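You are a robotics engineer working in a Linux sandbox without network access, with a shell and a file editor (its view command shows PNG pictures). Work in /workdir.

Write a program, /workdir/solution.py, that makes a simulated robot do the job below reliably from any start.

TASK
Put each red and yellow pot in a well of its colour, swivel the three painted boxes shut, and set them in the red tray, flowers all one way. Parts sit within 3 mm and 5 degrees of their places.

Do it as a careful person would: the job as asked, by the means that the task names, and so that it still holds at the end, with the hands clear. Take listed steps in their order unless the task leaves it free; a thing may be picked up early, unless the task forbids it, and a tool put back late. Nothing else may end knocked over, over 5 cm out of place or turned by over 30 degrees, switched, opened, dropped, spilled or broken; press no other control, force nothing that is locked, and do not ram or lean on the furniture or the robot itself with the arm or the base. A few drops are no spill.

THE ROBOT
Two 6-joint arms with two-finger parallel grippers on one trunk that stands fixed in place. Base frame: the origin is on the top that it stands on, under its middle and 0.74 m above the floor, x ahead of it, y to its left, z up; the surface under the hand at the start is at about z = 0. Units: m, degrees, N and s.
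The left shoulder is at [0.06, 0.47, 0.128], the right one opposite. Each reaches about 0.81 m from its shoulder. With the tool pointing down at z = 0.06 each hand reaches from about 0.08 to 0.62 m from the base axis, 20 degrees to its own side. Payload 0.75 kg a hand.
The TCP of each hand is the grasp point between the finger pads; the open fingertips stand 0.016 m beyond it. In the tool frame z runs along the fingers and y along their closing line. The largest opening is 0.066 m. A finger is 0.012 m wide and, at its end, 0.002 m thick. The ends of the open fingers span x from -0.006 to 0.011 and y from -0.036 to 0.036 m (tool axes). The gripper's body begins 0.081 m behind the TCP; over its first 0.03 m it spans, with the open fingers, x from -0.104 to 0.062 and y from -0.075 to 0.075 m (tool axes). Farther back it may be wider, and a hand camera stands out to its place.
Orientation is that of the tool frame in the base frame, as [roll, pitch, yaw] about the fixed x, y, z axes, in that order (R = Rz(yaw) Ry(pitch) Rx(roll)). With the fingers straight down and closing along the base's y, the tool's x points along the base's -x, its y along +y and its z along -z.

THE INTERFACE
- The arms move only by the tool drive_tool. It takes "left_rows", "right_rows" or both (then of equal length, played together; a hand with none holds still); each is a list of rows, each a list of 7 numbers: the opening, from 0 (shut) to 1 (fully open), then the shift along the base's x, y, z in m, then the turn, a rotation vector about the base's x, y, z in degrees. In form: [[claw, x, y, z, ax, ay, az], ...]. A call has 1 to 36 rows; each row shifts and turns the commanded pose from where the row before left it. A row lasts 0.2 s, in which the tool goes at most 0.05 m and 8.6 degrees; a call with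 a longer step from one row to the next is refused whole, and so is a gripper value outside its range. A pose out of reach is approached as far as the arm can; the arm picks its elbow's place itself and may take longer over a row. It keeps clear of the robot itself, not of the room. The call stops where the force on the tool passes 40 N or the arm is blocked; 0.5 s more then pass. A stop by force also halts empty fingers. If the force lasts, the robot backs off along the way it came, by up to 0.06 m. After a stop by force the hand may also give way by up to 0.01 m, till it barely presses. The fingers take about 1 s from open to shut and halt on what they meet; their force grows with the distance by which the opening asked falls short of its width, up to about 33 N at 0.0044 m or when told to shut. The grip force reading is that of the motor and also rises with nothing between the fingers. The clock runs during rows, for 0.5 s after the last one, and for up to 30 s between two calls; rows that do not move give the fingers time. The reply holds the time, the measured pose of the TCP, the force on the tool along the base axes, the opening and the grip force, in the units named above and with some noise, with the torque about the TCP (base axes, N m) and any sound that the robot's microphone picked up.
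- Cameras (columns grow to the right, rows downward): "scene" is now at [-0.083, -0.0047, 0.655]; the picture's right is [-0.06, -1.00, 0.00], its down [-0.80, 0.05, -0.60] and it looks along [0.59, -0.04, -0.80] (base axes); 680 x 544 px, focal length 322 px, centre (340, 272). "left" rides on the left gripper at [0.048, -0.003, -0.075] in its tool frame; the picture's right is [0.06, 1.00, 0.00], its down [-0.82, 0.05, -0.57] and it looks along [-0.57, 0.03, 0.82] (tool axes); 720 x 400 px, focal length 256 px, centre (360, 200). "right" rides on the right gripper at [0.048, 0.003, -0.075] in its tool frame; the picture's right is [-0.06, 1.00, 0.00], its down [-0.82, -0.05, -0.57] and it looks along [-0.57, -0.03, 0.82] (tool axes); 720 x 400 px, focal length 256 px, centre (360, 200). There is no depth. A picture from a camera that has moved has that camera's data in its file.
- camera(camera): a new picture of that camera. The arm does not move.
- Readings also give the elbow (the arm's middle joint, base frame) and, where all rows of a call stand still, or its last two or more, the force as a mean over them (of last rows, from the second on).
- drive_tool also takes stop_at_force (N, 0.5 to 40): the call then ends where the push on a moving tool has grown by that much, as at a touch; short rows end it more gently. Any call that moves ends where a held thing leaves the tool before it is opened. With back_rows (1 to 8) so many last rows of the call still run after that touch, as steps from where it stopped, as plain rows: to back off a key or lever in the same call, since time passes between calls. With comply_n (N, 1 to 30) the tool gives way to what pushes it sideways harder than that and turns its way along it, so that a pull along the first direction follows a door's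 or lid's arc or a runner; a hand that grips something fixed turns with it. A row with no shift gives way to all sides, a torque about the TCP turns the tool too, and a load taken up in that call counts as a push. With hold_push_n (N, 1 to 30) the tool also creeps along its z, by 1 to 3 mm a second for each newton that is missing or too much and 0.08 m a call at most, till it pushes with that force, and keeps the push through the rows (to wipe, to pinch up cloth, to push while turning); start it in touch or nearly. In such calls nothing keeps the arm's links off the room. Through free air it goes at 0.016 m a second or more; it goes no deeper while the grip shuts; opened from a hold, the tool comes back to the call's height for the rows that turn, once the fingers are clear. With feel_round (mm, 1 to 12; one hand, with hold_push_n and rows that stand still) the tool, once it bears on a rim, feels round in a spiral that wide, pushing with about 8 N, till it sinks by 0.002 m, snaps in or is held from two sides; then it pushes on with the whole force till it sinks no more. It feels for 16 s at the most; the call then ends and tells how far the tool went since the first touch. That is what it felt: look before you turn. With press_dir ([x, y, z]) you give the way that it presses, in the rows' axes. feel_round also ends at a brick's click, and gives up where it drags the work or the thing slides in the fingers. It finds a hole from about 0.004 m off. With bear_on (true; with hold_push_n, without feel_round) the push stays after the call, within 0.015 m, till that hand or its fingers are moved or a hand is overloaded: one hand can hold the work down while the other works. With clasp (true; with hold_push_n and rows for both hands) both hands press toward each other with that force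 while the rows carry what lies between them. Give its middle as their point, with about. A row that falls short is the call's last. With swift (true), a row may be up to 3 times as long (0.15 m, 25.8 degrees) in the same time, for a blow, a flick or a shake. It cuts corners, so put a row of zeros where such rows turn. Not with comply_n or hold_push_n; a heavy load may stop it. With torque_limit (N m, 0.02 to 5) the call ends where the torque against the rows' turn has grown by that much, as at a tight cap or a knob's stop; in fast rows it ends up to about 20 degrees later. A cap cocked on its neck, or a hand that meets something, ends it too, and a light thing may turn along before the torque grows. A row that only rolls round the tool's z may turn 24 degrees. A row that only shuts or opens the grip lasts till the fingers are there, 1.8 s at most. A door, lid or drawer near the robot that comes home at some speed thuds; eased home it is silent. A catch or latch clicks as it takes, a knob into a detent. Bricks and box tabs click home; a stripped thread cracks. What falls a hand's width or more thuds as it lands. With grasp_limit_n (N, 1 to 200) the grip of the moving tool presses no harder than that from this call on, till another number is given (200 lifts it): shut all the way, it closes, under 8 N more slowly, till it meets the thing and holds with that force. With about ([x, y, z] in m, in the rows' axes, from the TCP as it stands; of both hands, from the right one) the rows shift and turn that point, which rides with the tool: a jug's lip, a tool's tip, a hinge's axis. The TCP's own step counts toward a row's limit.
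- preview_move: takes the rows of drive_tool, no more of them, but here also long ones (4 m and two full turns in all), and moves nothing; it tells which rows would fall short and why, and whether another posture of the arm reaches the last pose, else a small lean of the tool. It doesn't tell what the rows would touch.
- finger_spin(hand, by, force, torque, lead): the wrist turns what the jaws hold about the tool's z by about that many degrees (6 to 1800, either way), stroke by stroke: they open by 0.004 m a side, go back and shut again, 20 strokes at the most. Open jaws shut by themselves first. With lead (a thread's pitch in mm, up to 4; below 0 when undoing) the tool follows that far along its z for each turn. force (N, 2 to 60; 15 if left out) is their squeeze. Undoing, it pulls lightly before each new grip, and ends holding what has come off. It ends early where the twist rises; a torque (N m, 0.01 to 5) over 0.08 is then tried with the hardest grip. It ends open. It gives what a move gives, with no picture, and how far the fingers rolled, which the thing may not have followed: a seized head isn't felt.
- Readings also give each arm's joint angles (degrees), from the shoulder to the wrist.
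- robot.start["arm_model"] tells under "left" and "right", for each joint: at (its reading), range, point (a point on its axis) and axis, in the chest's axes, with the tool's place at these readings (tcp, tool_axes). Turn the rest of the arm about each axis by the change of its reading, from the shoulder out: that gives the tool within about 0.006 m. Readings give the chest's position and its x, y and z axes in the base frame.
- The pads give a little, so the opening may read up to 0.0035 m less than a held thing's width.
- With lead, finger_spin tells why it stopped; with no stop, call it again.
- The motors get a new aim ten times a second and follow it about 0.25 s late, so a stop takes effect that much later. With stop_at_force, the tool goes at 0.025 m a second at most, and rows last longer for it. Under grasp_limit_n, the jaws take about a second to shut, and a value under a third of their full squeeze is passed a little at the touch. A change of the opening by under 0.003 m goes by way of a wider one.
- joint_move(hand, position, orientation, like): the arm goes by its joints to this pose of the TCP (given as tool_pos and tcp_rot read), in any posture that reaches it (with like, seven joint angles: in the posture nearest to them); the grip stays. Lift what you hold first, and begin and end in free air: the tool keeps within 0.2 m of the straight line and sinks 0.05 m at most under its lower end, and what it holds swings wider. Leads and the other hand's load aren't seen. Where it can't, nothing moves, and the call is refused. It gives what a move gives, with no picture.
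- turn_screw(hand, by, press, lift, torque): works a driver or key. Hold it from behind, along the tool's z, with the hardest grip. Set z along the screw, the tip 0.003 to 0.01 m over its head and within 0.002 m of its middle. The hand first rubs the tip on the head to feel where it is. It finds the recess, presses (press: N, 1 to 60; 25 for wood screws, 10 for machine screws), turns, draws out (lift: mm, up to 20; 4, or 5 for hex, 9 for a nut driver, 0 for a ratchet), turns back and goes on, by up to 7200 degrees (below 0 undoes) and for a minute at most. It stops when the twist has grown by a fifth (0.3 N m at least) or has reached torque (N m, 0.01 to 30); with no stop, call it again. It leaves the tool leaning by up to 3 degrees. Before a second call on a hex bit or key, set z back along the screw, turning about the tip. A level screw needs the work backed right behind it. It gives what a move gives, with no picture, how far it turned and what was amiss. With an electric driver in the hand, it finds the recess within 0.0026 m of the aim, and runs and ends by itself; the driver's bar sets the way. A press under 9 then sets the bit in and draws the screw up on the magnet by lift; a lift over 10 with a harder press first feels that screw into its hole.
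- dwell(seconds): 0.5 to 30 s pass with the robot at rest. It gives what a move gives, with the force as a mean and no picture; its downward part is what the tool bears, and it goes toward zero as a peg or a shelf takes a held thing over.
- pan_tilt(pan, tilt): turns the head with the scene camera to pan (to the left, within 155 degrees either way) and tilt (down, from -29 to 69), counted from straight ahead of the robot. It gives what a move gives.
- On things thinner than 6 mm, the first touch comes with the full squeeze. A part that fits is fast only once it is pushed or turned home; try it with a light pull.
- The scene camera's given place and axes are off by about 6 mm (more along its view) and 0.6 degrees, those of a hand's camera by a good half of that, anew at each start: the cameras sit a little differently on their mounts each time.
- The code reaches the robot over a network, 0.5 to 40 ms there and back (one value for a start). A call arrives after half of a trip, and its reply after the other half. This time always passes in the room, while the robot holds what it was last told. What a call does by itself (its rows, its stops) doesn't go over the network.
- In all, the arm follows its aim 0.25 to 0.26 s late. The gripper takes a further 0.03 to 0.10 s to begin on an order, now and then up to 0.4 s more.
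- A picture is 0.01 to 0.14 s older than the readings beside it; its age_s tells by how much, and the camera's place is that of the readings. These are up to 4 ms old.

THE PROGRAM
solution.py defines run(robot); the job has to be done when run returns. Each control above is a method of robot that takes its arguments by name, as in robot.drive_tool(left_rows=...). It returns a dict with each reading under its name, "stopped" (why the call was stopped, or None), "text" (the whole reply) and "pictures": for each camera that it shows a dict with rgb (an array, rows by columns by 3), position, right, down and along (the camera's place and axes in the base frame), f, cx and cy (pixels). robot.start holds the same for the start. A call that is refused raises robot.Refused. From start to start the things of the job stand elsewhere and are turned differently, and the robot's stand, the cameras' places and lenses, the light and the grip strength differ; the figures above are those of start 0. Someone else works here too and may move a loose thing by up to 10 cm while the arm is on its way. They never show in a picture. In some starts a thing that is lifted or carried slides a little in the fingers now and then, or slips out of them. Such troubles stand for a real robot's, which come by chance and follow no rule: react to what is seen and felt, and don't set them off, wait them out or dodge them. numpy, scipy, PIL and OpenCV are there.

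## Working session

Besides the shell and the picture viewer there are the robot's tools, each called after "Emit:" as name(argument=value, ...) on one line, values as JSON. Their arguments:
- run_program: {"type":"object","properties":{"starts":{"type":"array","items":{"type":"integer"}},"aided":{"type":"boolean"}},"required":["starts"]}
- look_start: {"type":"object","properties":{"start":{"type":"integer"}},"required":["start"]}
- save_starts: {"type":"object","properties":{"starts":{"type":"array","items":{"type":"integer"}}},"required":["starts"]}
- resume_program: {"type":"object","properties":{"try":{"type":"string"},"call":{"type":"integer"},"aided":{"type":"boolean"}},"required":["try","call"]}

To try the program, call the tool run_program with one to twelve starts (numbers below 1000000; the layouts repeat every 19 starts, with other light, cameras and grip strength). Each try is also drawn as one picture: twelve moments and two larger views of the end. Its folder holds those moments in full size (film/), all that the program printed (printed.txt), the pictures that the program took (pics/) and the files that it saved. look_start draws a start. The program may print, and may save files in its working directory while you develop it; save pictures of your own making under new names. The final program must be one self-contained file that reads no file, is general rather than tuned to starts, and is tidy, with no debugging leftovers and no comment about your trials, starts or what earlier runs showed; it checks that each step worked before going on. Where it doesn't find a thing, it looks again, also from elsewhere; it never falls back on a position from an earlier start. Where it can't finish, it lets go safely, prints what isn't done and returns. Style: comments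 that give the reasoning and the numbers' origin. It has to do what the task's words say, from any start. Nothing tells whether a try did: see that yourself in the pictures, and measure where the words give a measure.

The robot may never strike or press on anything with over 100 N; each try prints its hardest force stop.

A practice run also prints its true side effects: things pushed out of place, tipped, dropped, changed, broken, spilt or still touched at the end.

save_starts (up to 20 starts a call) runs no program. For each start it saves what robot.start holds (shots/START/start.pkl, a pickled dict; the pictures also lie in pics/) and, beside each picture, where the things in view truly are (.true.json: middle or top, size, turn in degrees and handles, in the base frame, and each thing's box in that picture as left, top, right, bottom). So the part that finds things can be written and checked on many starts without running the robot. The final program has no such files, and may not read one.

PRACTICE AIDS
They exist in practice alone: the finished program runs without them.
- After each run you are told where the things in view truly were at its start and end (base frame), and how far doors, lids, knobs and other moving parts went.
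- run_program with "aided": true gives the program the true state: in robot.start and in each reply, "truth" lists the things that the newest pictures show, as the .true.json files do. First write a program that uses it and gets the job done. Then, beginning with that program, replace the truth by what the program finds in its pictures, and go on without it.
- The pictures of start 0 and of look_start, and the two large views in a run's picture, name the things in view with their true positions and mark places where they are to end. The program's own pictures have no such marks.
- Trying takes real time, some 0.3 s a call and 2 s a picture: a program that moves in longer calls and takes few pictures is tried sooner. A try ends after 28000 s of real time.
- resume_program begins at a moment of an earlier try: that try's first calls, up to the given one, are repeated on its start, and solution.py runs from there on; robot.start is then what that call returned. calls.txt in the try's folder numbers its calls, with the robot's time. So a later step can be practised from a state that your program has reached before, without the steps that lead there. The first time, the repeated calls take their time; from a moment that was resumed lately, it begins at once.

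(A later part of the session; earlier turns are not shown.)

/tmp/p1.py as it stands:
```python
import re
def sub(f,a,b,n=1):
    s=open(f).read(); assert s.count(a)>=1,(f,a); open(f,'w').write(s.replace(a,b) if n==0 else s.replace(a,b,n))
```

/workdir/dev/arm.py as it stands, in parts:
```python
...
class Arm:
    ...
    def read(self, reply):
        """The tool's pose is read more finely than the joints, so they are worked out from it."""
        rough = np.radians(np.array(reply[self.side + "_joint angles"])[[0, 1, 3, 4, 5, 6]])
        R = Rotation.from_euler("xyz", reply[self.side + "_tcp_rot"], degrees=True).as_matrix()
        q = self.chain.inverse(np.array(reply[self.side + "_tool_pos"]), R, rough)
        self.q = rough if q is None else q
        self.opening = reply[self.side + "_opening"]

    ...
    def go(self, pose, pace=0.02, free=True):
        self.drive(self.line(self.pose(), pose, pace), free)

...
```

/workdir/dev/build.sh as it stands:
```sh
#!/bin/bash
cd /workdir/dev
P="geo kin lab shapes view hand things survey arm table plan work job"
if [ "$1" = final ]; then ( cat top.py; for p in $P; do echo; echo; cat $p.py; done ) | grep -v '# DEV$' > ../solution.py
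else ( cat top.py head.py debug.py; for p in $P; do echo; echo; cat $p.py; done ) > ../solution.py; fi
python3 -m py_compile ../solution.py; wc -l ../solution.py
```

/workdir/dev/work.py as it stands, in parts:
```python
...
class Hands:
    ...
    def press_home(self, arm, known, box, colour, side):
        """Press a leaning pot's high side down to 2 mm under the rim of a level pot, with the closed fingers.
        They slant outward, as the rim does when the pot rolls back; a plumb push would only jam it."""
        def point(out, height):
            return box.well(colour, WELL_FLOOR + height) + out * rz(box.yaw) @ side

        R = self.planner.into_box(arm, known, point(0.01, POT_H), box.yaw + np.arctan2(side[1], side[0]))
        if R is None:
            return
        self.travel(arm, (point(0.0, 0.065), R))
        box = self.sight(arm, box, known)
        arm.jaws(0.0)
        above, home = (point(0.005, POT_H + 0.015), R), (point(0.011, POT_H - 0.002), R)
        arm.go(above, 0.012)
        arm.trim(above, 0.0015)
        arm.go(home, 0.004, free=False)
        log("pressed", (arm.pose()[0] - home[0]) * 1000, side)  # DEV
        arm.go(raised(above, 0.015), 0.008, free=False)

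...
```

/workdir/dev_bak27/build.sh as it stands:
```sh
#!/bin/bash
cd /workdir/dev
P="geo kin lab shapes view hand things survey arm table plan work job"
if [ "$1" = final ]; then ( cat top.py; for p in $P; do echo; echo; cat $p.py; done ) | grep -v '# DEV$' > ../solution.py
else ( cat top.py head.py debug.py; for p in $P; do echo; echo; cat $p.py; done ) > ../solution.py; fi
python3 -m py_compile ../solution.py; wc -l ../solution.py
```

```bash
cd /workdir/dev; python3 - <<'E'
exec(open('/tmp/p1.py').read())
sub('work.py','arm.go(home, 0.004, free=False)','arm.go(home, 0.002, free=False)')
E
./build.sh; cp -r /workdir/dev /workdir/dev_bak32
```

```text
2427 ../solution.py
```

Emit:
run_program(starts=[3000,3001,3002,3003,3004,3005,3006,3007,3008,3009,3010,3011])

```text
start 3000: the program ran to its end; ended at 554 s after 292 calls; force stops 0; side effects: none; picture: runs/033_start3000/film.png
truly, at the start (base frame, m): red gift tray middle [0.39, 0.184, 0.008], turned -75.0 degrees; painted pine box middle [0.227, 0.449, 0.013], turned 127.0 degrees; yellow pot middle [0.214, 0.09, 0.009], turned -62.0 degrees; red pot middle [0.416, -0.07, 0.009], turned 60.0 degrees; painted pine box middle [0.453, 0.414, 0.013], turned 64.0 degrees; yellow pot middle [0.401, 0.026, 0.009], turned 176.0 degrees; red pot middle [0.088, -0.036, 0.009], turned 107.0 degrees; painted pine box middle [0.259, -0.039, 0.013], turned 103.0 degrees; yellow pot middle [0.374, -0.258, 0.009], turned 50.0 degrees; red pot middle [0.296, -0.19, 0.009], turned 161.0 degrees; painted swivel lid middle [0.276, -0.125, 0.03], turned to 130.0 degrees (shut 0.0, open 135.0); painted swivel lid middle [0.278, 0.377, 0.03], turned to 130.0 degrees (shut 0.0, open 135.0);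 painted swivel lid middle [0.412, 0.335, 0.03], turned to 130.0 degrees (shut 0.0, open 135.0); gift set leaflet middle [0.607, 0.032, 0.133], turned -94.0 degrees; brass top nut middle [0.298, -0.33, 0.023], turned -90.0 degrees; green bead middle [0.293, -0.405, 0.028], turned -90.0 degrees
truly, at the end (base frame, m): red gift tray middle [0.39, 0.185, 0.008], turned -75.0 degrees; painted pine box middle [0.407, 0.118, 0.017], turned 15.0 degrees; painted pine box middle [0.391, 0.184, 0.017], turned 15.0 degrees; painted pine box middle [0.373, 0.25, 0.017], turned 15.0 degrees; red bead middle [0.293, -0.485, 0.02], turned -90.0 degrees; green bead middle [0.293, -0.405, 0.028], turned -90.0 degrees; brass top nut middle [0.298, -0.33, 0.023], turned -90.0 degrees; short lamp arm middle [0.388, -0.415, 0.012], turned -88.0 degrees; marble lamp base middle [0.338, -0.65, 0.084], turned -90.0 degrees; long lamp arm middle [0.463, -0.425, 0.012], turned -88.0 degrees; painted swivel lid middle [0.373, 0.25, 0.034], turned to 0.0 degrees (shut 0.0, open 135.0); painted swivel lid middle [0.391, 0.184, 0.034], turned to 0.0 degrees (shut 0.0, open 135.0); lamp tree leaflet middle [0.635, -0.65, 0.133], turned -90.0 degrees; painted swivel lid middle [0.407, 0.118, 0.034], turned to 0.0 degrees (shut 0.0, open 135.0)
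truly, parts that move: painted swivel lid turns from 0 (shut) to 135 (open) degrees: 130 at the start, 130 to 130 on the way, 130 at the end; painted swivel lid turns from 0 (shut) to 135 (open) degrees: 130 at the start, 130 to 130 on the way, 130 at the end; painted swivel lid turns from 0 (shut) to 135 (open) degrees: 130 at the start, 130 to 130 on the way, 130 at the end; painted swivel lid turns from 0 (shut) to 135 (open) degrees: 130 at the start, 130 to 130 on the way, 130 at the end; painted swivel lid turns from 0 (shut) to 135 (open) degrees: 130 at the start, 130 to 130 on the way, 130 at the end; painted swivel lid turns from 0 (shut) to 135 (open) degrees: -0 at the start, -0 to -0 on the way, -0 at the end; painted swivel lid turns from 0 (shut) to 135 (open) degrees: 130 at the start, 130 to 130 on the way, 130 at the end; painted swivel lid turns from 0 (shut) to 135 (open) degrees: 130 at the start, 130 to 130 on the way, 130 at the end
Done.

start 3001: the program ran to its end; ended at 706 s after 390 calls; force stops 0; side effects: none; picture: runs/033_start3001/film.png
truly, at the start (base frame, m): red gift tray middle [0.19, 0.031, 0.008], turned 61.0 degrees; painted pine box middle [0.181, 0.226, 0.013], turned -47.0 degrees; yellow pot middle [0.153, -0.253, 0.009], turned -133.0 degrees; red pot middle [0.275, -0.254, 0.009], turned -119.0 degrees; painted pine box middle [0.33, 0.325, 0.013], turned 93.0 degrees; yellow pot middle [0.227, -0.154, 0.009], turned -12.0 degrees; red pot middle [0.405, 0.052, 0.009], turned 92.0 degrees; painted pine box middle [0.358, -0.159, 0.013], turned 105.0 degrees; yellow pot middle [0.094, -0.211, 0.009], turned 167.0 degrees; red pot middle [0.354, -0.379, 0.009], turned -141.0 degrees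; painted swivel lid middle [0.331, 0.236, 0.03], turned to 130.0 degrees (shut 0.0, open 135.0); painted swivel lid middle [0.378, -0.246, 0.03], turned to 130.0 degrees (shut 0.0, open 135.0); gift set leaflet middle [0.568, -0.08, 0.133], turned -87.0 degrees; painted swivel lid middle [0.122, 0.292, 0.03], turned to 130.0 degrees (shut 0.0, open 135.0); brass top nut middle [0.248, -0.43, 0.023], turned -90.0 degrees; green bead middle [0.243, -0.505, 0.028], turned -90.0 degrees
truly, at the end (base frame, m): red gift tray middle [0.19, 0.032, 0.008], turned 61.0 degrees; painted pine box middle [0.157, -0.028, 0.017], turned 151.0 degrees; painted pine box middle [0.19, 0.031, 0.017], turned 151.0 degrees; painted pine box middle [0.224, 0.09, 0.017], turned 151.0 degrees; green bead middle [0.243, -0.505, 0.028], turned -90.0 degrees; brass top nut middle [0.248, -0.43, 0.023], turned -90.0 degrees; short lamp arm middle [0.338, -0.515, 0.012], turned -88.0 degrees; red bead middle [0.243, -0.585, 0.02], turned -90.0 degrees; long lamp arm middle [0.413, -0.525, 0.012], turned -88.0 degrees; marble lamp base middle [0.288, -0.75, 0.084], turned -90.0 degrees; painted swivel lid middle [0.224, 0.09, 0.034], turned to 0.0 degrees (shut 0.0, open 135.0)
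truly, parts that move: painted swivel lid turns from 0 (shut) to 135 (open) degrees: 130 at the start, 130 to 130 on the way, 130 at the end; painted swivel lid turns from 0 (shut) to 135 (open) degrees: 130 at the start, 130 to 130 on the way, 130 at the end; painted swivel lid turns from 0 (shut) to 135 (open) degrees: 130 at the start, 130 to 130 on the way, 130 at the end; painted swivel lid turns from 0 (shut) to 135 (open) degrees: 130 at the start, -0 to 130 on the way, 0 at the end; painted swivel lid turns from 0 (shut) to 135 (open) degrees: 130 at the start, 130 to 130 on the way, 130 at the end; painted swivel lid turns from 0 (shut) to 135 (open) degrees: 130 at the start, 130 to 130 on the way, 130 at the end; painted swivel lid turns from 0 (shut) to 135 (open) degrees: 130 at the start, 130 to 130 on the way, 130 at the end; painted swivel lid turns from 0 (shut) to 135 (open) degrees: 130 at the start, 130 to 130 on the way, 130 at the end
Setback: the box is not where it was
Setback: the tray is not where it was
Done.

start 3002: the program ran to its end; ended at 488 s after 261 calls; force stops 0; side effects: none; picture: runs/033_start3002/film.png
truly, at the start (base frame, m): red gift tray middle [0.321, -0.085, 0.008], turned -119.0 degrees; painted pine box middle [0.268, 0.161, 0.013], turned -129.0 degrees; yellow pot middle [0.116, 0.043, 0.009], turned 46.0 degrees; red pot middle [0.509, -0.279, 0.009], turned -60.0 degrees; painted pine box middle [0.476, 0.279, 0.013], turned -54.0 degrees; yellow pot middle [0.136, -0.166, 0.009], turned 91.0 degrees; red pot middle [0.478, -0.083, 0.009], turned 12.0 degrees; painted pine box middle [0.424, -0.309, 0.013], turned -97.0 degrees; yellow pot middle [0.199, -0.25, 0.009], turned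 160.0 degrees; red pot middle [0.342, -0.298, 0.009], turned -63.0 degrees; painted swivel lid middle [0.326, 0.228, 0.03], turned to 130.0 degrees (shut 0.0, open 135.0); painted swivel lid middle [0.436, -0.222, 0.03], turned to 130.0 degrees (shut 0.0, open 135.0); painted swivel lid middle [0.426, 0.352, 0.03], turned to 130.0 degrees (shut 0.0, open 135.0); brass top nut middle [0.298, -0.43, 0.023], turned -90.0 degrees; gift set leaflet middle [0.621, -0.007, 0.133], turned -89.0 degrees; green bead middle [0.293, -0.505, 0.028], turned -90.0 degrees
truly, at the end (base frame, m): red gift tray middle [0.322, -0.084, 0.008], turned -119.0 degrees; painted pine box middle [0.355, -0.024, 0.017], turned 151.0 degrees; painted pine box middle [0.29, -0.143, 0.017], turned 151.0 degrees; painted pine box middle [0.322, -0.083, 0.017], turned 151.0 degrees; green bead middle [0.293, -0.505, 0.028], turned -90.0 degrees; brass top nut middle [0.298, -0.43, 0.023], turned -90.0 degrees; red bead middle [0.293, -0.585, 0.02], turned -90.0 degrees; short lamp arm middle [0.388, -0.515, 0.012], turned -88.0 degrees; long lamp arm middle [0.463, -0.525, 0.012], turned -88.0 degrees; marble lamp base middle [0.338, -0.75, 0.084], turned -90.0 degrees; painted swivel lid middle [0.29, -0.143, 0.034], turned to 0.0 degrees (shut 0.0, open 135.0)
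truly, parts that move: painted swivel lid turns from 0 (shut) to 135 (open) degrees: 130 at the start, 130 to 130 on the way, 130 at the end; painted swivel lid turns from 0 (shut) to 135 (open) degrees: 130 at the start, 130 to 130 on the way, 130 at the end; painted swivel lid turns from 0 (shut) to 135 (open) degrees: 130 at the start, 130 to 130 on the way, 130 at the end; painted swivel lid turns from 0 (shut) to 135 (open) degrees: 130 at the start, -0 to 130.3 on the way, 0 at the end; painted swivel lid turns from 0 (shut) to 135 (open) degrees: 130 at the start, 130 to 130 on the way, 130 at the end; painted swivel lid turns from 0 (shut) to 135 (open) degrees: 130.3 at the start, 130.3 to 130.3 on the way, 130.3 at the end; painted swivel lid turns from 0 (shut) to 135 (open) degrees: 132.1 at the start, 132.1 to 132.1 on the way, 132.1 at the end; painted swivel lid turns from 0 (shut) to 135 (open) degrees: 130 at the start, 130 to 130 on the way, 130 at the end
Done.

start 3003: the program ran to its end; ended at 573 s after 314 calls; force stops 0; side effects: none; picture: runs/033_start3003/film.png
truly, at the start (base frame, m): red gift tray middle [0.35, 0.225, 0.008], turned -91.0 degrees; painted pine box middle [0.084, 0.176, 0.013], turned -71.0 degrees; yellow pot middle [0.11, -0.266, 0.009], turned 53.0 degrees; red pot middle [0.372, -0.001, 0.009], turned 60.0 degrees; painted pine box middle [0.208, 0.329, 0.013], turned -118.0 degrees; yellow pot middle [0.2, 0.123, 0.009], turned -24.0 degrees; red pot middle [0.148, -0.008, 0.009], turned -137.0 degrees; painted pine box middle [0.377, -0.23, 0.013], turned 155.0 degrees; yellow pot middle [0.177, -0.113, 0.009], turned 99.0 degrees; red pot middle [0.275, -0.158, 0.009], turned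 -102.0 degrees; painted swivel lid middle [0.252, 0.406, 0.03], turned to 130.0 degrees (shut 0.0, open 135.0); gift set leaflet middle [0.559, 0.141, 0.133], turned -91.0 degrees; painted swivel lid middle [0.456, -0.269, 0.03], turned to 130.0 degrees (shut 0.0, open 135.0); painted swivel lid middle [0.058, 0.26, 0.03], turned to 130.0 degrees (shut 0.0, open 135.0); brass top nut middle [0.248, -0.33, 0.023], turned -90.0 degrees; green bead middle [0.243, -0.405, 0.028], turned -90.0 degrees
truly, at the end (base frame, m): red gift tray middle [0.348, 0.226, 0.008], turned -91.0 degrees; painted pine box middle [0.347, 0.227, 0.017], turned -2.0 degrees; painted pine box middle [0.351, 0.293, 0.017], turned -1.0 degrees; painted pine box middle [0.345, 0.159, 0.017], turned -1.0 degrees; green bead middle [0.243, -0.405, 0.028], turned -90.0 degrees; red bead middle [0.243, -0.485, 0.02], turned -90.0 degrees; short lamp arm middle [0.338, -0.415, 0.012], turned -88.0 degrees; brass top nut middle [0.248, -0.33, 0.023], turned -90.0 degrees; long lamp arm middle [0.413, -0.425, 0.012], turned -88.0 degrees; painted swivel lid middle [0.35, 0.294, 0.034], turned to 0.9 degrees (shut 0.0, open 135.0); marble lamp base middle [0.288, -0.65, 0.084], turned -90.0 degrees; painted swivel lid middle [0.347, 0.227, 0.034], turned to 0.0 degrees (shut 0.0, open 135.0); painted swivel lid middle [0.345, 0.159, 0.034], turned to 0.0 degrees (shut 0.0, open 135.0); lamp tree leaflet middle [0.585, -0.65, 0.133], turned -90.0 degrees
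truly, parts that move: painted swivel lid turns from 0 (shut) to 135 (open) degrees: 130 at the start, 130 to 130 on the way, 130 at the end; painted swivel lid turns from 0 (shut) to 135 (open) degrees: 130 at the start, 130 to 130 on the way, 130 at the end; painted swivel lid turns from 0 (shut) to 135 (open) degrees: 130 at the start, 130 to 130 on the way, 130 at the end; painted swivel lid turns from 0 (shut) to 135 (open) degrees: 130 at the start, -0 to 130.1 on the way, 130.1 at the end; painted swivel lid turns from 0 (shut) to 135 (open) degrees: 130 at the start, 130 to 130 on the way, 130 at the end; painted swivel lid turns from 0 (shut) to 135 (open) degrees: 130 at the start, 130 to 130 on the way, 130 at the end; painted swivel lid turns from 0 (shut) to 135 (open) degrees: 129.9 at the start, 129.9 to 129.9 on the way, 129.9 at the end; painted swivel lid turns from 0 (shut) to 135 (open) degrees: 129.9 at the start, 129.9 to 129.9 on the way, 129.9 at the end
Setback: the red pot is not where it was
Done.

start 3004: the program ran to its end; ended at 513 s after 284 calls; force stops 0; side effects: none; picture: runs/033_start3004/film.png
truly, at the start (base frame, m): red gift tray middle [0.307, 0.034, 0.008], turned -89.0 degrees; painted pine box middle [0.179, 0.211, 0.013], turned -92.0 degrees; yellow pot middle [0.227, -0.363, 0.009], turned -24.0 degrees; red pot middle [0.313, -0.132, 0.009], turned -106.0 degrees; painted pine box middle [0.489, 0.29, 0.013], turned -135.0 degrees; yellow pot middle [0.185, -0.02, 0.009], turned 177.0 degrees; red pot middle [0.413, -0.021, 0.009], turned 57.0 degrees; painted pine box middle [0.158, -0.284, 0.013], turned 6.0 degrees; yellow pot middle [0.089, -0.089, 0.009], turned 69.0 degrees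; red pot middle [0.374, -0.315, 0.009], turned 28.0 degrees; gift set leaflet middle [0.559, -0.011, 0.133], turned -89.0 degrees; brass top nut middle [0.248, -0.43, 0.023], turned -90.0 degrees; painted swivel lid middle [0.185, 0.3, 0.03], turned to 130.0 degrees (shut 0.0, open 135.0); painted swivel lid middle [0.07, -0.29, 0.03], turned to 130.0 degrees (shut 0.0, open 135.0); short lamp arm middle [0.338, -0.515, 0.012], turned -88.0 degrees; green bead middle [0.243, -0.505, 0.028], turned -90.0 degrees
truly, at the end (base frame, m): red gift tray middle [0.306, 0.03, 0.008], turned -90.0 degrees; painted pine box middle [0.306, 0.03, 0.017], turned 0.0 degrees; painted pine box middle [0.306, 0.098, 0.017], turned 1.0 degrees; painted pine box middle [0.308, -0.037, 0.017], turned 0.0 degrees; green bead middle [0.243, -0.505, 0.028], turned -90.0 degrees; brass top nut middle [0.248, -0.43, 0.023], turned -90.0 degrees; short lamp arm middle [0.338, -0.515, 0.012], turned -88.0 degrees; red bead middle [0.243, -0.585, 0.02], turned -90.0 degrees; long lamp arm middle [0.413, -0.525, 0.012], turned -88.0 degrees; marble lamp base middle [0.288, -0.75, 0.084], turned -90.0 degrees; painted swivel lid middle [0.306, 0.098, 0.034], turned to 0.0 degrees (shut 0.0, open 135.0)
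truly, parts that move: painted swivel lid turns from 0 (shut) to 135 (open) degrees: 130 at the start, 130 to 130 on the way, 130 at the end; painted swivel lid turns from 0 (shut) to 135 (open) degrees: 130 at the start, 130 to 130 on the way, 130 at the end; painted swivel lid turns from 0 (shut) to 135 (open) degrees: 130 at the start, -0 to 130 on the way, 0 at the end; painted swivel lid turns from 0 (shut) to 135 (open) degrees: 130 at the start, 130 to 130 on the way, 130 at the end; painted swivel lid turns from 0 (shut) to 135 (open) degrees: 130 at the start, 130 to 130 on the way, 130 at the end; painted swivel lid turns from 0 (shut) to 135 (open) degrees: 130 at the start, 130 to 130 on the way, 130 at the end; painted swivel lid turns from 0 (shut) to 135 (open) degrees: 130 at the start, 130 to 130 on the way, 130 at the end; painted swivel lid turns from 0 (shut) to 135 (open) degrees: -0 at the start, -0 to -0 on the way, -0 at the end
Done.

start 3005: the program ran to its end; ended at 504 s after 276 calls; force stops 0; side effects: none; picture: runs/033_start3005/film.png
truly, at the start (base frame, m): red gift tray middle [0.322, 0.072, 0.008], turned -79.0 degrees; painted pine box middle [0.142, 0.178, 0.013], turned 20.0 degrees; yellow pot middle [0.491, 0.111, 0.009], turned -1.0 degrees; red pot middle [0.381, -0.271, 0.009], turned -11.0 degrees; painted pine box middle [0.338, 0.307, 0.013], turned 89.0 degrees; yellow pot middle [0.469, 0.039, 0.009], turned -31.0 degrees; red pot middle [0.472, -0.056, 0.009], turned -58.0 degrees; painted pine box middle [0.124, -0.148, 0.013], turned 55.0 degrees; yellow pot middle [0.142, 0.05, 0.009], turned -96.0 degrees; red pot middle [0.217, -0.153, 0.009], turned -128.0 degrees; painted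 swivel lid middle [0.334, 0.218, 0.03], turned to 130.0 degrees (shut 0.0, open 135.0); gift set leaflet middle [0.633, 0.063, 0.133], turned -91.0 degrees; painted swivel lid middle [0.072, -0.219, 0.03], turned to 130.0 degrees (shut 0.0, open 135.0); brass top nut middle [0.298, -0.38, 0.023], turned -90.0 degrees; painted swivel lid middle [0.058, 0.15, 0.03], turned to 130.0 degrees (shut 0.0, open 135.0); green bead middle [0.293, -0.455, 0.028], turned -90.0 degrees
truly, at the end (base frame, m): red gift tray middle [0.322, 0.072, 0.008], turned -79.0 degrees; painted pine box middle [0.321, 0.071, 0.017], turned 11.0 degrees; painted pine box middle [0.309, 0.138, 0.017], turned 11.0 degrees; painted pine box middle [0.334, 0.006, 0.017], turned 11.0 degrees; green bead middle [0.293, -0.455, 0.028], turned -90.0 degrees; red bead middle [0.293, -0.535, 0.02], turned -90.0 degrees; brass top nut middle [0.298, -0.38, 0.023], turned -90.0 degrees; short lamp arm middle [0.388, -0.465, 0.012], turned -88.0 degrees; long lamp arm middle [0.463, -0.475, 0.012], turned -88.0 degrees; marble lamp base middle [0.338, -0.7, 0.084], turned -90.0 degrees; painted swivel lid middle [0.309, 0.138, 0.034], turned to 0.5 degrees (shut 0.0, open 135.0)
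truly, parts that move: painted swivel lid turns from 0 (shut) to 135 (open) degrees: 130 at the start, 130 to 130 on the way, 130 at the end; painted swivel lid turns from 0 (shut) to 135 (open) degrees: 130 at the start, 130 to 130 on the way, 130 at the end; painted swivel lid turns from 0 (shut) to 135 (open) degrees: 130 at the start, 130 to 130 on the way, 130 at the end; painted swivel lid turns from 0 (shut) to 135 (open) degrees: 130 at the start, 0.5 to 130 on the way, 0.5 at the end; painted swivel lid turns from 0 (shut) to 135 (open) degrees: 130 at the start, 130 to 130 on the way, 130 at the end; painted swivel lid turns from 0 (shut) to 135 (open) degrees: 130 at the start, 130 to 130 on the way, 130 at the end; painted swivel lid turns from 0 (shut) to 135 (open) degrees: 130 at the start, 130 to 130 on the way, 130 at the end; painted swivel lid turns from 0 (shut) to 135 (open) degrees: -0 at the start, -0 to -0 on the way, -0 at the end
Done.

start 3006: the program ran to its end; ended at 1133 s after 510 calls; force stops 0; side effects: none; picture: runs/033_start3006/film.png
truly, at the start (base frame, m): red gift tray middle [0.377, 0.123, 0.008], turned 180.0 degrees; painted pine box middle [0.215, -0.001, 0.013], turned 175.0 degrees; yellow pot middle [0.08, -0.091, 0.009], turned -46.0 degrees; red pot middle [0.216, 0.09, 0.009], turned 61.0 degrees; painted pine box middle [0.434, 0.344, 0.013], turned -34.0 degrees; yellow pot middle [0.311, 0.004, 0.009], turned 142.0 degrees; red pot middle [0.458, -0.277, 0.009], turned 110.0 degrees; painted pine box middle [0.423, -0.171, 0.013], turned -8.0 degrees; yellow pot middle [0.191, -0.272, 0.009], turned 161.0 degrees; red pot middle [0.446, 0.011, 0.009], turned -36.0 degrees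; painted swivel lid middle [0.336, -0.156, 0.03], turned to 130.0 degrees (shut 0.0, open 135.0); painted swivel lid middle [0.303, -0.01, 0.03], turned to 130.0 degrees (shut 0.0, open 135.0); painted swivel lid middle [0.362, 0.396, 0.03], turned to 130.0 degrees (shut 0.0, open 135.0); gift set leaflet middle [0.635, 0.07, 0.133], turned -90.0 degrees; brass top nut middle [0.298, -0.38, 0.023], turned -90.0 degrees; green bead middle [0.293, -0.455, 0.028], turned -90.0 degrees
truly, at the end (base frame, m): 
truly, parts that move: painted swivel lid turns from 0 (shut) to 135 (open) degrees: 130 at the start, 130 to 130 on the way, 130 at the end; painted swivel lid turns from 0 (shut) to 135 (open) degrees: 130 at the start, 130 to 130 on the way, 130 at the end; painted swivel lid turns from 0 (shut) to 135 (open) degrees: 130 at the start, 130 to 130 on the way, 130 at the end; painted swivel lid turns from 0 (shut) to 135 (open) degrees: 130 at the start, -0 to 130 on the way, -0 at the end; painted swivel lid turns from 0 (shut) to 135 (open) degrees: 130 at the start, 130 to 130 on the way, 130 at the end; painted swivel lid turns from 0 (shut) to 135 (open) degrees: 130 at the start, 130 to 130 on the way, 130 at the end; painted swivel lid turns from 0 (shut) to 135 (open) degrees: 130 at the start, 130 to 130 on the way, 130 at the end; painted swivel lid turns from 0 (shut) to 135 (open) degrees: 130 at the start, 130 to 130 on the way, 130 at the end
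Setback: the box slipped out of the left hand
Setback: the box is not where it was
Setback: the box is not where it was
Setback: the box is not where it was
Setback: the box is not where it was
Setback: the left hand has no proper hold of the box
Setback: the box is not where it was
Setback: the box slipped out of the left hand
Setback: the box is not where it was
Setback: the box is not where it was
Setback: the box is not where it was
Setback: the box is not where it was
Setback: the box is not where it was
Setback: the box is not where it was
Setback: the box is not where it was
Setback: the box is not where it was
Setback: the box is not where it was
Setback: the box is not where it was
Setback: the box is not where it was
Setback: the box is not where it was
Setback: the box is not where it was
Not done: 1 lid(s) not shut; 1 box(es) not in the tray

start 3007: the program ran to its end; ended at 574 s after 330 calls; force stops 0; side effects: none; picture: runs/033_start3007/film.png
truly, at the start (base frame, m): red gift tray middle [0.25, 0.123, 0.008], turned -164.0 degrees; painted pine box middle [0.236, 0.307, 0.013], turned 10.0 degrees; yellow pot middle [0.275, -0.005, 0.009], turned 83.0 degrees; red pot middle [0.113, -0.184, 0.009], turned 52.0 degrees; painted pine box middle [0.43, 0.116, 0.013], turned 78.0 degrees; yellow pot middle [0.498, -0.356, 0.009], turned 94.0 degrees; red pot middle [0.242, -0.255, 0.009], turned 176.0 degrees; painted pine box middle [0.351, -0.137, 0.013], turned -127.0 degrees; yellow pot middle [0.264, -0.122, 0.009], turned -94.0 degrees; red pot middle [0.382, -0.259, 0.009], turned 65.0 degrees; painted swivel lid middle [0.406, -0.068, 0.03], turned to 130.0 degrees (shut 0.0, open 135.0); painted swivel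 lid middle [0.409, 0.03, 0.03], turned to 130.0 degrees (shut 0.0, open 135.0); painted swivel lid middle [0.149, 0.294, 0.03], turned to 130.0 degrees (shut 0.0, open 135.0); gift set leaflet middle [0.606, 0.049, 0.133], turned -87.0 degrees; brass top nut middle [0.298, -0.43, 0.023], turned -90.0 degrees; green bead middle [0.293, -0.505, 0.028], turned -90.0 degrees
truly, at the end (base frame, m): red gift tray middle [0.25, 0.122, 0.008], turned -164.0 degrees; painted pine box middle [0.25, 0.121, 0.017], turned -74.0 degrees; painted pine box middle [0.185, 0.103, 0.017], turned -74.0 degrees; painted pine box middle [0.315, 0.14, 0.017], turned -74.0 degrees; green bead middle [0.293, -0.505, 0.028], turned -90.0 degrees; brass top nut middle [0.298, -0.43, 0.023], turned -90.0 degrees; red bead middle [0.293, -0.585, 0.02], turned -90.0 degrees; short lamp arm middle [0.388, -0.515, 0.012], turned -88.0 degrees; long lamp arm middle [0.463, -0.525, 0.012], turned -88.0 degrees; marble lamp base middle [0.338, -0.75, 0.084], turned -90.0 degrees; painted swivel lid middle [0.315, 0.14, 0.034], turned to 0.0 degrees (shut 0.0, open 135.0); painted swivel lid middle [0.25, 0.121, 0.034], turned to 0.0 degrees (shut 0.0, open 135.0); painted swivel lid middle [0.185, 0.103, 0.034], turned to 0.0 degrees (shut 0.0, open 135.0)
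truly, parts that move: painted swivel lid turns from 0 (shut) to 135 (open) degrees: 130 at the start, 130 to 130 on the way, 130 at the end; painted swivel lid turns from 0 (shut) to 135 (open) degrees: 130 at the start, 130 to 130 on the way, 130 at the end; painted swivel lid turns from 0 (shut) to 135 (open) degrees: 130 at the start, 130 to 130 on the way, 130 at the end; painted swivel lid turns from 0 (shut) to 135 (open) degrees: 130 at the start, 130 to 130 on the way, 130 at the end; painted swivel lid turns from 0 (shut) to 135 (open) degrees: 130.1 at the start, 130.1 to 130.1 on the way, 130.1 at the end; painted swivel lid turns from 0 (shut) to 135 (open) degrees: 130.1 at the start, 130.1 to 130.1 on the way, 130.1 at the end; painted swivel lid turns from 0 (shut) to 135 (open) degrees: -0 at the start, -0 to -0 on the way, -0 at the end; painted swivel lid turns from 0 (shut) to 135 (open) degrees: -0 at the start, -0 to -0 on the way, 0 at the end
Done.

start 3008: the program ran to its end; ended at 575 s after 309 calls; force stops 0; side effects: none; picture: runs/033_start3008/film.png
truly, at the start (base frame, m): red gift tray middle [0.327, 0.006, 0.008], turned -89.0 degrees; painted pine box middle [0.131, 0.297, 0.013], turned 92.0 degrees; yellow pot middle [0.431, -0.055, 0.009], turned -70.0 degrees; red pot middle [0.141, -0.129, 0.009], turned 153.0 degrees; painted pine box middle [0.296, 0.204, 0.013], turned -122.0 degrees; yellow pot middle [0.536, -0.241, 0.009], turned -6.0 degrees; red pot middle [0.089, -0.199, 0.009], turned -83.0 degrees; painted pine box middle [0.147, -0.02, 0.013], turned -123.0 degrees; yellow pot middle [0.394, -0.155, 0.009], turned -148.0 degrees; red pot middle [0.283, -0.158, 0.009], turned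 9.0 degrees; painted swivel lid middle [0.198, 0.052, 0.03], turned to 130.0 degrees (shut 0.0, open 135.0); painted swivel lid middle [0.344, 0.278, 0.03], turned to 130.0 degrees (shut 0.0, open 135.0); painted swivel lid middle [0.131, 0.208, 0.03], turned to 130.0 degrees (shut 0.0, open 135.0); gift set leaflet middle [0.585, 0.02, 0.133], turned -90.0 degrees; brass top nut middle [0.248, -0.43, 0.023], turned -90.0 degrees; short lamp arm middle [0.338, -0.515, 0.012], turned -88.0 degrees
truly, at the end (base frame, m): red gift tray middle [0.328, 0.006, 0.008], turned -89.0 degrees; painted pine box middle [0.329, 0.005, 0.017], turned -179.0 degrees; painted pine box middle [0.327, 0.073, 0.017], turned -179.0 degrees; painted pine box middle [0.329, -0.061, 0.017], turned -179.0 degrees; green bead middle [0.243, -0.505, 0.028], turned -90.0 degrees; brass top nut middle [0.248, -0.43, 0.023], turned -90.0 degrees; short lamp arm middle [0.338, -0.515, 0.012], turned -88.0 degrees; red bead middle [0.243, -0.585, 0.02], turned -90.0 degrees; long lamp arm middle [0.413, -0.525, 0.012], turned -88.0 degrees; marble lamp base middle [0.288, -0.75, 0.084], turned -90.0 degrees
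truly, parts that move: painted swivel lid turns from 0 (shut) to 135 (open) degrees: 130 at the start, 130 to 130 on the way, 130 at the end; painted swivel lid turns from 0 (shut) to 135 (open) degrees: 130 at the start, 130 to 130 on the way, 130 at the end; painted swivel lid turns from 0 (shut) to 135 (open) degrees: 130 at the start, 130 to 130 on the way, 130 at the end; painted swivel lid turns from 0 (shut) to 135 (open) degrees: 130 at the start, -0 to 130 on the way, -0 at the end; painted swivel lid turns from 0 (shut) to 135 (open) degrees: 130 at the start, 130 to 130 on the way, 130 at the end; painted swivel lid turns from 0 (shut) to 135 (open) degrees: 129.9 at the start, 129.9 to 129.9 on the way, 129.9 at the end; painted swivel lid turns from 0 (shut) to 135 (open) degrees: 6.3 at the start, -0 to 6.3 on the way, 0 at the end; painted swivel lid turns from 0 (shut) to 135 (open) degrees: -0 at the start, -0 to -0 on the way, 0 at the end
Setback: the yellow pot is not where it was
Done.

start 3009: the program ran to its end; ended at 500 s after 268 calls; force stops 0; side effects: none; picture: runs/033_start3009/film.png
truly, at the start (base frame, m): red gift tray middle [0.289, 0.088, 0.008], turned -102.0 degrees; painted pine box middle [0.208, 0.324, 0.013], turned -119.0 degrees; yellow pot middle [0.479, 0.002, 0.009], turned 127.0 degrees; red pot middle [0.3, -0.144, 0.009], turned -145.0 degrees; painted pine box middle [0.44, 0.306, 0.013], turned 108.0 degrees; yellow pot middle [0.542, -0.232, 0.009], turned 77.0 degrees; red pot middle [0.146, -0.295, 0.009], turned -145.0 degrees; painted pine box middle [0.407, -0.19, 0.013], turned -57.0 degrees; yellow pot middle [0.074, -0.075, 0.009], turned -54.0 degrees; red pot middle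 [0.124, -0.197, 0.009], turned 171.0 degrees; painted swivel lid middle [0.362, -0.115, 0.03], turned to 130.0 degrees (shut 0.0, open 135.0); painted swivel lid middle [0.465, 0.221, 0.03], turned to 130.0 degrees (shut 0.0, open 135.0); painted swivel lid middle [0.253, 0.4, 0.03], turned to 130.0 degrees (shut 0.0, open 135.0); brass top nut middle [0.298, -0.38, 0.023], turned -90.0 degrees; gift set leaflet middle [0.635, 0.07, 0.133], turned -90.0 degrees; green bead middle [0.293, -0.455, 0.028], turned -90.0 degrees
truly, at the end (base frame, m): red gift tray middle [0.289, 0.089, 0.008], turned -102.0 degrees; painted pine box middle [0.303, 0.155, 0.017], turned 168.0 degrees; painted pine box middle [0.29, 0.088, 0.017], turned 168.0 degrees; painted pine box middle [0.276, 0.024, 0.017], turned 168.0 degrees; green bead middle [0.293, -0.455, 0.028], turned -90.0 degrees; red bead middle [0.293, -0.535, 0.02], turned -90.0 degrees; brass top nut middle [0.298, -0.38, 0.023], turned -90.0 degrees; short lamp arm middle [0.388, -0.465, 0.012], turned -88.0 degrees; long lamp arm middle [0.463, -0.475, 0.012], turned -88.0 degrees; marble lamp base middle [0.338, -0.7, 0.084], turned -90.0 degrees; painted swivel lid middle [0.303, 0.155, 0.034], turned to 0.4 degrees (shut 0.0, open 135.0); painted swivel lid middle [0.29, 0.088, 0.034], turned to 0.0 degrees (shut 0.0, open 135.0)
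truly, parts that move: painted swivel lid turns from 0 (shut) to 135 (open) degrees: 130 at the start, 130 to 130 on the way, 130 at the end; painted swivel lid turns from 0 (shut) to 135 (open) degrees: 130 at the start, 130 to 130 on the way, 130 at the end; painted swivel lid turns from 0 (shut) to 135 (open) degrees: 130 at the start, 130 to 130 on the way, 130 at the end; painted swivel lid turns from 0 (shut) to 135 (open) degrees: 130 at the start, -0 to 130 on the way, 0.4 at the end; painted swivel lid turns from 0 (shut) to 135 (open) degrees: 130 at the start, 130 to 130 on the way, 130 at the end; painted swivel lid turns from 0 (shut) to 135 (open) degrees: 129.5 at the start, 129.5 to 129.5 on the way, 129.5 at the end; painted swivel lid turns from 0 (shut) to 135 (open) degrees: 130 at the start, 130 to 130 on the way, 130 at the end; painted swivel lid turns from 0 (shut) to 135 (open) degrees: -0 at the start, -0 to 0.1 on the way, 0.1 at the end
Done.

start 3010: the program ran to its end; ended at 553 s after 298 calls; force stops 0; side effects: none; picture: runs/033_start3010/film.png
truly, at the start (base frame, m): red gift tray middle [0.384, 0.144, 0.008], turned -72.0 degrees; painted pine box middle [0.207, 0.298, 0.013], turned -175.0 degrees; yellow pot middle [0.09, -0.082, 0.009], turned -177.0 degrees; red pot middle [0.252, 0.121, 0.009], turned -95.0 degrees; painted pine box middle [0.344, 0.434, 0.013], turned -29.0 degrees; yellow pot middle [0.15, 0.09, 0.009], turned 16.0 degrees; red pot middle [0.189, -0.079, 0.009], turned 153.0 degrees; painted pine box middle [0.288, -0.094, 0.013], turned -24.0 degrees; yellow pot middle [0.364, -0.236, 0.009], turned -65.0 degrees; red pot middle [0.226, -0.277, 0.009], turned -176.0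 degrees; painted swivel lid middle [0.209, -0.055, 0.03], turned to 130.0 degrees (shut 0.0, open 135.0); painted swivel lid middle [0.295, 0.304, 0.03], turned to 130.0 degrees (shut 0.0, open 135.0); brass top nut middle [0.298, -0.33, 0.023], turned -90.0 degrees; gift set leaflet middle [0.635, 0.12, 0.133], turned -90.0 degrees; painted swivel lid middle [0.268, 0.479, 0.03], turned to 130.0 degrees (shut 0.0, open 135.0); green bead middle [0.293, -0.405, 0.028], turned -90.0 degrees
truly, at the end (base frame, m): red gift tray middle [0.383, 0.144, 0.008], turned -72.0 degrees; painted pine box middle [0.383, 0.144, 0.017], turned -161.0 degrees; painted pine box middle [0.362, 0.208, 0.017], turned -162.0 degrees; painted pine box middle [0.404, 0.079, 0.017], turned -162.0 degrees; green bead middle [0.293, -0.405, 0.028], turned -90.0 degrees; red bead middle [0.293, -0.485, 0.02], turned -90.0 degrees; brass top nut middle [0.298, -0.33, 0.023], turned -90.0 degrees; short lamp arm middle [0.388, -0.415, 0.012], turned -88.0 degrees; marble lamp base middle [0.338, -0.65, 0.084], turned -90.0 degrees; long lamp arm middle [0.463, -0.425, 0.012], turned -88.0 degrees; painted swivel lid middle [0.362, 0.208, 0.034], turned to 0.0 degrees (shut 0.0, open 135.0); painted swivel lid middle [0.383, 0.144, 0.034], turned to 0.0 degrees (shut 0.0, open 135.0)
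truly, parts that move: painted swivel lid turns from 0 (shut) to 135 (open) degrees: 130 at the start, 130 to 130 on the way, 130 at the end; painted swivel lid turns from 0 (shut) to 135 (open) degrees: 130 at the start, 130 to 130 on the way, 130 at the end; painted swivel lid turns from 0 (shut) to 135 (open) degrees: 130 at the start, 130 to 130 on the way, 130 at the end; painted swivel lid turns from 0 (shut) to 135 (open) degrees: 130 at the start, 130 to 130 on the way, 130 at the end; painted swivel lid turns from 0 (shut) to 135 (open) degrees: 130 at the start, 130 to 130 on the way, 130 at the end; painted swivel lid turns from 0 (shut) to 135 (open) degrees: 130 at the start, 130 to 130 on the way, 130 at the end; painted swivel lid turns from 0 (shut) to 135 (open) degrees: 130 at the start, 130 to 130 on the way, 130 at the end; painted swivel lid turns from 0 (shut) to 135 (open) degrees: 130 at the start, 130 to 130 on the way, 130 at the end
Done.

start 3011: the program ran to its end; ended at 612 s after 326 calls; force stops 0; side effects: none; picture: runs/033_start3011/film.png
truly, at the start (base frame, m): red gift tray middle [0.342, 0.094, 0.008], turned -74.0 degrees; painted pine box middle [0.323, 0.367, 0.013], turned 14.0 degrees; yellow pot middle [0.205, 0.097, 0.009], turned 23.0 degrees; red pot middle [0.275, -0.158, 0.009], turned -78.0 degrees; painted pine box middle [0.136, 0.226, 0.013], turned 148.0 degrees; yellow pot middle [0.233, -0.078, 0.009], turned -17.0 degrees; red pot middle [0.363, -0.125, 0.009], turned 148.0 degrees; painted pine box middle [0.489, -0.042, 0.013], turned 75.0 degrees; yellow pot middle [0.443, -0.142, 0.009], turned 129.0 degrees; red pot middle [0.061, -0.133, 0.009], turned -160.0 degrees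; painted swivel lid middle [0.463, -0.126, 0.03], turned to 130.0 degrees (shut 0.0, open 135.0); brass top nut middle [0.298, -0.28, 0.023], turned -90.0 degrees; painted swivel lid middle [0.209, 0.177, 0.03], turned to 130.0 degrees (shut 0.0, open 135.0); green bead middle [0.293, -0.355, 0.028], turned -90.0 degrees; painted swivel lid middle [0.237, 0.348, 0.03], turned to 130.0 degrees (shut 0.0, open 135.0); short lamp arm middle [0.388, -0.365, 0.012], turned -88.0 degrees
truly, at the end (base frame, m): red gift tray middle [0.343, 0.093, 0.008], turned -75.0 degrees; painted pine box middle [0.342, 0.093, 0.017], turned 15.0 degrees; painted pine box middle [0.325, 0.158, 0.017], turned 16.0 degrees; painted pine box middle [0.361, 0.029, 0.017], turned 16.0 degrees; red bead middle [0.293, -0.435, 0.02], turned -90.0 degrees; green bead middle [0.293, -0.355, 0.028], turned -90.0 degrees; marble lamp base middle [0.338, -0.6, 0.084], turned -90.0 degrees; short lamp arm middle [0.388, -0.365, 0.012], turned -88.0 degrees; brass top nut middle [0.298, -0.28, 0.023], turned -90.0 degrees; long lamp arm middle [0.463, -0.375, 0.012], turned -88.0 degrees; painted swivel lid middle [0.325, 0.158, 0.034], turned to 0.0 degrees (shut 0.0, open 135.0); lamp tree leaflet middle [0.635, -0.6, 0.133], turned -90.0 degrees; painted swivel lid middle [0.342, 0.093, 0.034], turned to 0.0 degrees (shut 0.0, open 135.0)
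truly, parts that move: painted swivel lid turns from 0 (shut) to 135 (open) degrees: 130 at the start, 130 to 130 on the way, 130 at the end; painted swivel lid turns from 0 (shut) to 135 (open) degrees: 130 at the start, 130 to 130 on the way, 130 at the end; painted swivel lid turns from 0 (shut) to 135 (open) degrees: 130 at the start, 130 to 130 on the way, 130 at the end; painted swivel lid turns from 0 (shut) to 135 (open) degrees: 130 at the start, 130 to 130.1 on the way, 130 at the end; painted swivel lid turns from 0 (shut) to 135 (open) degrees: 130 at the start, 130 to 130 on the way, 130 at the end; painted swivel lid turns from 0 (shut) to 135 (open) degrees: 130 at the start, 130 to 130 on the way, 130 at the end; painted swivel lid turns from 0 (shut) to 135 (open) degrees: 130 at the start, 130 to 130.1 on the way, 130.1 at the end; painted swivel lid turns from 0 (shut) to 135 (open) degrees: 2.2 at the start, -0 to 2.2 on the way, -0 at the end
Setback: the yellow pot is not where it was
Done.
```

```bash
cd /workdir/runs; r=033_start3006; grep -E "STEP|TROUBLE|STOP|SURVEY|gripped" $r/log.txt | cut -c1-190 | awk '$1>330' | head -64
```

```text
  339 SURVEY #68 cpu 64 b(160,-17,130,l133RY|1.00 0.85) b(435,351,-35,l130RY|0.96 0.77) b(426,-174,-8,l129RY|0.95 0.78) t(378,127,-90|0.00 0.00)
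  339 STEP shut [ 425.9 -174. ] right 0.68 0.0
  365 SURVEY #72 cpu 70 b(160,-17,130,l133RY|1.00 0.83) b(435,351,-35,l130RY|0.96 0.77) b(427,-184,-26,l0RYS|1.00 0.98) t(378,127,-90|0.00 0.00)
  365 STEP shut [434.5 350.6] left 0.48 0.0
  390 SURVEY #76 cpu 75 b(160,-17,130,l133RY|1.00 0.86) b(427,-184,-26,l0RYS|1.00 0.99) b(435,344,-53,l0RYS|1.00 0.97) t(378,127,-90|0.00 0.00)
  390 STEP shut [159.8 -16.6] right 0.57 0.0
  419 SURVEY #80 cpu 78 b(427,-184,-26,l0RYS|1.00 0.99) b(167,-7,113,l0RYS|1.00 0.94) b(434,344,-52,l0RYS|1.00 0.95) t(378,127,-90|0.00 0.00)
  419 STEP seat left box (167,-7)->(378,127) merit 1.96 grip x14 z18 yaw 180 lean 0 open 63
  434 gripped box 0.0468 [-1.2 -0.5  0.1] [-15.2  -0.   14.1]
  458 SURVEY #87 cpu 82 b(377,127,90,l-0RYS|1.00 0.94) b(427,-184,-26,l0RYS|1.00 0.99) b(434,344,-53,l0RYS|1.00 0.97) t(377,127,-90|0.00 0.00)
  458 STEP look_over left 
  468 SURVEY #89 cpu 85 b(377,127,90,l-0RYST|1.00 0.94) b(427,-184,-26,l0RYS|1.00 0.99) b(434,344,-52,l0RYS|1.00 0.97) t(377,127,-90|0.00 0.00)
  468 STEP seat left box (434,344)->(309,127) merit 1.02 grip x14 z18 yaw 180 lean 0 open 63
  482 gripped box 0.0469 [ 1.  -0.2 -0.4] [-12.9  -0.   13.6]
  513 SURVEY #96 cpu 88 b(379,127,89,l-0RYST|1.00 0.94) b(311,127,89,l-0RYS|1.00 0.97) b(427,-184,-26,l0RYS|1.00 0.99) t(379,127,-91|0.00 0.00)
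  513 STEP look_over left 
  524 SURVEY #98 cpu 91 b(379,127,89,l-0RYST|1.00 0.94) b(311,127,89,l-0RYST|1.00 0.97) b(427,-184,-26,l0RYS|1.00 0.99) t(379,127,-91|0.00 0.00)
  524 STEP carry_aside right box (427,-184)->(228,0) merit 1.62 grip x-14 z18 yaw 0 lean 0 open 63
  539 gripped box 0.0468 [ 1.3  1.5 -0.1] [-12.8   0.   13.9]
  555 SURVEY #103 cpu 96 b(379,127,89,l-0RYST|1.00 0.94) b(311,127,89,l-0RYST|1.00 0.97) b(227,2,-27,l0RYS|1.00 0.67) t(379,127,-91|0.00 0.00)
  555 STEP seat left box (227,2)->(447,126) merit 1.01 grip x-14 z18 yaw 0 lean 0 open 63
  569 gripped box 0.0471 [ 0.   0.2 -1.1] [-14.    0.   12.9]
  574 STOP left t: 573.5 | left_tool_pos: [0.3919, 0.0559, 0.0805] | left_tcp_rot: [-177.5, 0.4, -121.0] | left_wrist_force: [0.2, -2.6, 0.0] | left_moment: [0.0, -0.1, 0.04] | left_opening:
  575 TROUBLE the box slipped out of the left hand 
  580 SURVEY #107 cpu 105 b(379,127,89,l-0RYST|1.00 0.94) b(311,127,89,l-0RYST|1.00 0.97) b(390,9,18,l0RYS|0.80 0.54) t(379,127,-91|0.00 0.00)
  580 STEP look_over left 
  597 SURVEY #109 cpu 116 b(379,127,89,l-0RYST|1.00 0.94) b(311,127,89,l-0RYST|1.00 0.97) b(389,9,18,l0RYS|0.80 0.57) t(379,127,-91|0.00 0.00)
  597 STEP seat left box (389,9)->(447,126) merit 0.62 grip x-14 z18 yaw 180 lean 0 open 63
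  616 TROUBLE the box is not where it was 
  623 SURVEY #112 cpu 125 b(379,127,89,l-0RYST|1.00 0.94) b(311,127,89,l-0RYST|1.00 0.97) b(396,11,20,l0RYS|0.79 0.56) t(379,127,-91|0.00 0.00)
  623 STEP seat left box (396,11)->(447,126) merit 0.31 grip x-14 z18 yaw 0 lean 0 open 63
  639 TROUBLE the box is not where it was 
  645 SURVEY #115 cpu 134 b(364,176,111,l-0RYST|1.00 0.94) b(300,151,111,l-0RYST|1.00 0.97) b(419,105,22,l0RYS|0.76 0.80) t(364,176,-69|0.00 0.00)
  645 STEP carry_aside left box (419,105)->(212,0) merit 0.56 grip x14 z24 yaw 180 lean 0 open 63
  660 TROUBLE the box is not where it was 
  667 SURVEY #117 cpu 144 b(363,176,111,l-0RYST|1.00 0.94) b(300,151,111,l-0RYST|1.00 0.97) b(419,106,22,l0RYS|0.76 0.84) t(363,176,-69|0.00 0.00)
  667 STEP calibrate left
  688 SURVEY #120 cpu 156 b(363,176,111,l-0RYST|1.00 0.94) b(300,152,111,l-0RYST|1.00 0.97) b(419,106,22,l0RYS|0.74 0.81) t(363,176,-69|0.00 0.00)
  688 STEP carry_aside left box (419,106)->(340,320) merit 0.50 grip x14 z24 yaw 0 lean 0 open 63
  707 TROUBLE the box is not where it was 
  711 SURVEY #123 cpu 168 b(363,176,111,l-0RYST|1.00 0.94) b(300,151,111,l-0RYST|1.00 0.97) b(420,105,23,l0RYS|0.75 0.78) t(363,176,-69|0.00 0.00)
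  711 STEP carry_aside left box (420,105)->(212,0) merit 0.14 grip x14 z24 yaw 180 lean 0 open 63
  741 gripped box 0.0318 [-0.8 -0.   1.5] [-14.8  -0.   21.6]
  741 TROUBLE the left hand has no proper hold of the box 
  748 SURVEY #127 cpu 172 b(355,187,116,l-0RYST|1.00 0.94) b(294,157,116,l-0RYST|1.00 0.97) b(427,128,42,l0RYS|0.86 0.77) t(355,187,-64|0.00 0.00)
  748 STEP carry_aside left box (427,128)->(340,352) merit 0.77 grip x14 z18 yaw 0 lean 0 open 63
  761 TROUBLE the box is not where it was 
  766 SURVEY #131 cpu 176 b(355,187,117,l-0RYST|1.00 0.94) b(294,157,117,l-0RYST|1.00 0.97) b(431,128,32,l0RYS|0.86 0.84) t(355,187,-63|0.00 0.00)
  766 STEP carry_aside left box (431,128)->(292,320) merit -0.21 grip x14 z24 yaw 180 lean 0 open 63
  787 gripped box 0.0426 [ 0.3 -0.6 -0.9] [-13.7  -0.1  19.7]
  793 TROUBLE the box slipped out of the left hand 
  799 SURVEY #135 cpu 187 b(181,343,160,l-0RYST|1.00 0.94) b(158,279,160,l-0RYST|1.00 0.97) b(297,297,-139,l0RYS|0.78 0.57) t(181,343,-20|0.00 0.00)
  799 STEP calibrate left
  817 SURVEY #137 cpu 198 b(181,343,160,l-0RYST|1.00 0.94) b(158,279,160,l-0RYST|1.00 0.97) b(296,297,-139,l0RYS|0.78 0.50) t(181,343,-20|0.00 0.00)
  817 STEP carry_aside left box (296,297)->(372,368) merit 0.16 grip x-14 z24 yaw 180 lean -32 open 56
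  836 gripped box 0.0486 [-1.1 -0.2  0.5] [-1.7 -0.  24.4]
  850 SURVEY #142 cpu 209 b(181,343,160,l-0RYST|1.00 0.94) b(158,279,160,l-0RYST|1.00 0.97) b(380,370,-172,l0RYS|0.75 0.66) r(318,312|0.89 0.75) t(181,343,-20|0.00 0.00)
  850 STEP carry_aside left box (380,370)->(388,416) merit 1.01 grip x14 z18 yaw 180 lean 0 open 56
  869 gripped box 0.048 [-2.  -1.2 -1.1] [-16.   -0.   12.9]
  880 SURVEY #147 cpu 221 b(181,343,160,l-0RYST|1.00 0.94) b(158,279,160,l-0RYST|1.00 0.97) b(388,417,-173,l0RYS|0.75 0.60) r(317,311|1.00 0.74) t(181,343,-20|0.00 0.00)
  880 STEP carry_aside left box (388,417)->(388,464) merit 1.02 grip x14 z18 yaw 180 lean 0 open 56
  902 gripped box 0.0478 [1.2 1.6 0.5] [-12.8  -0.   14.6]
  913 SURVEY #152 cpu 231 b(181,343,160,l-0RYST|1.00 0.94) b(158,279,160,l-0RYST|1.00 0.97) b(394,460,-169,l0RYS|0.76 0.60) r(317,311|1.00 0.74) t(181,343,-20|0.00 0.00)
  913 STEP carry_aside left box (394,460)->(516,384) merit 0.87 grip x14 z18 yaw 180 lean 0 open 56
```

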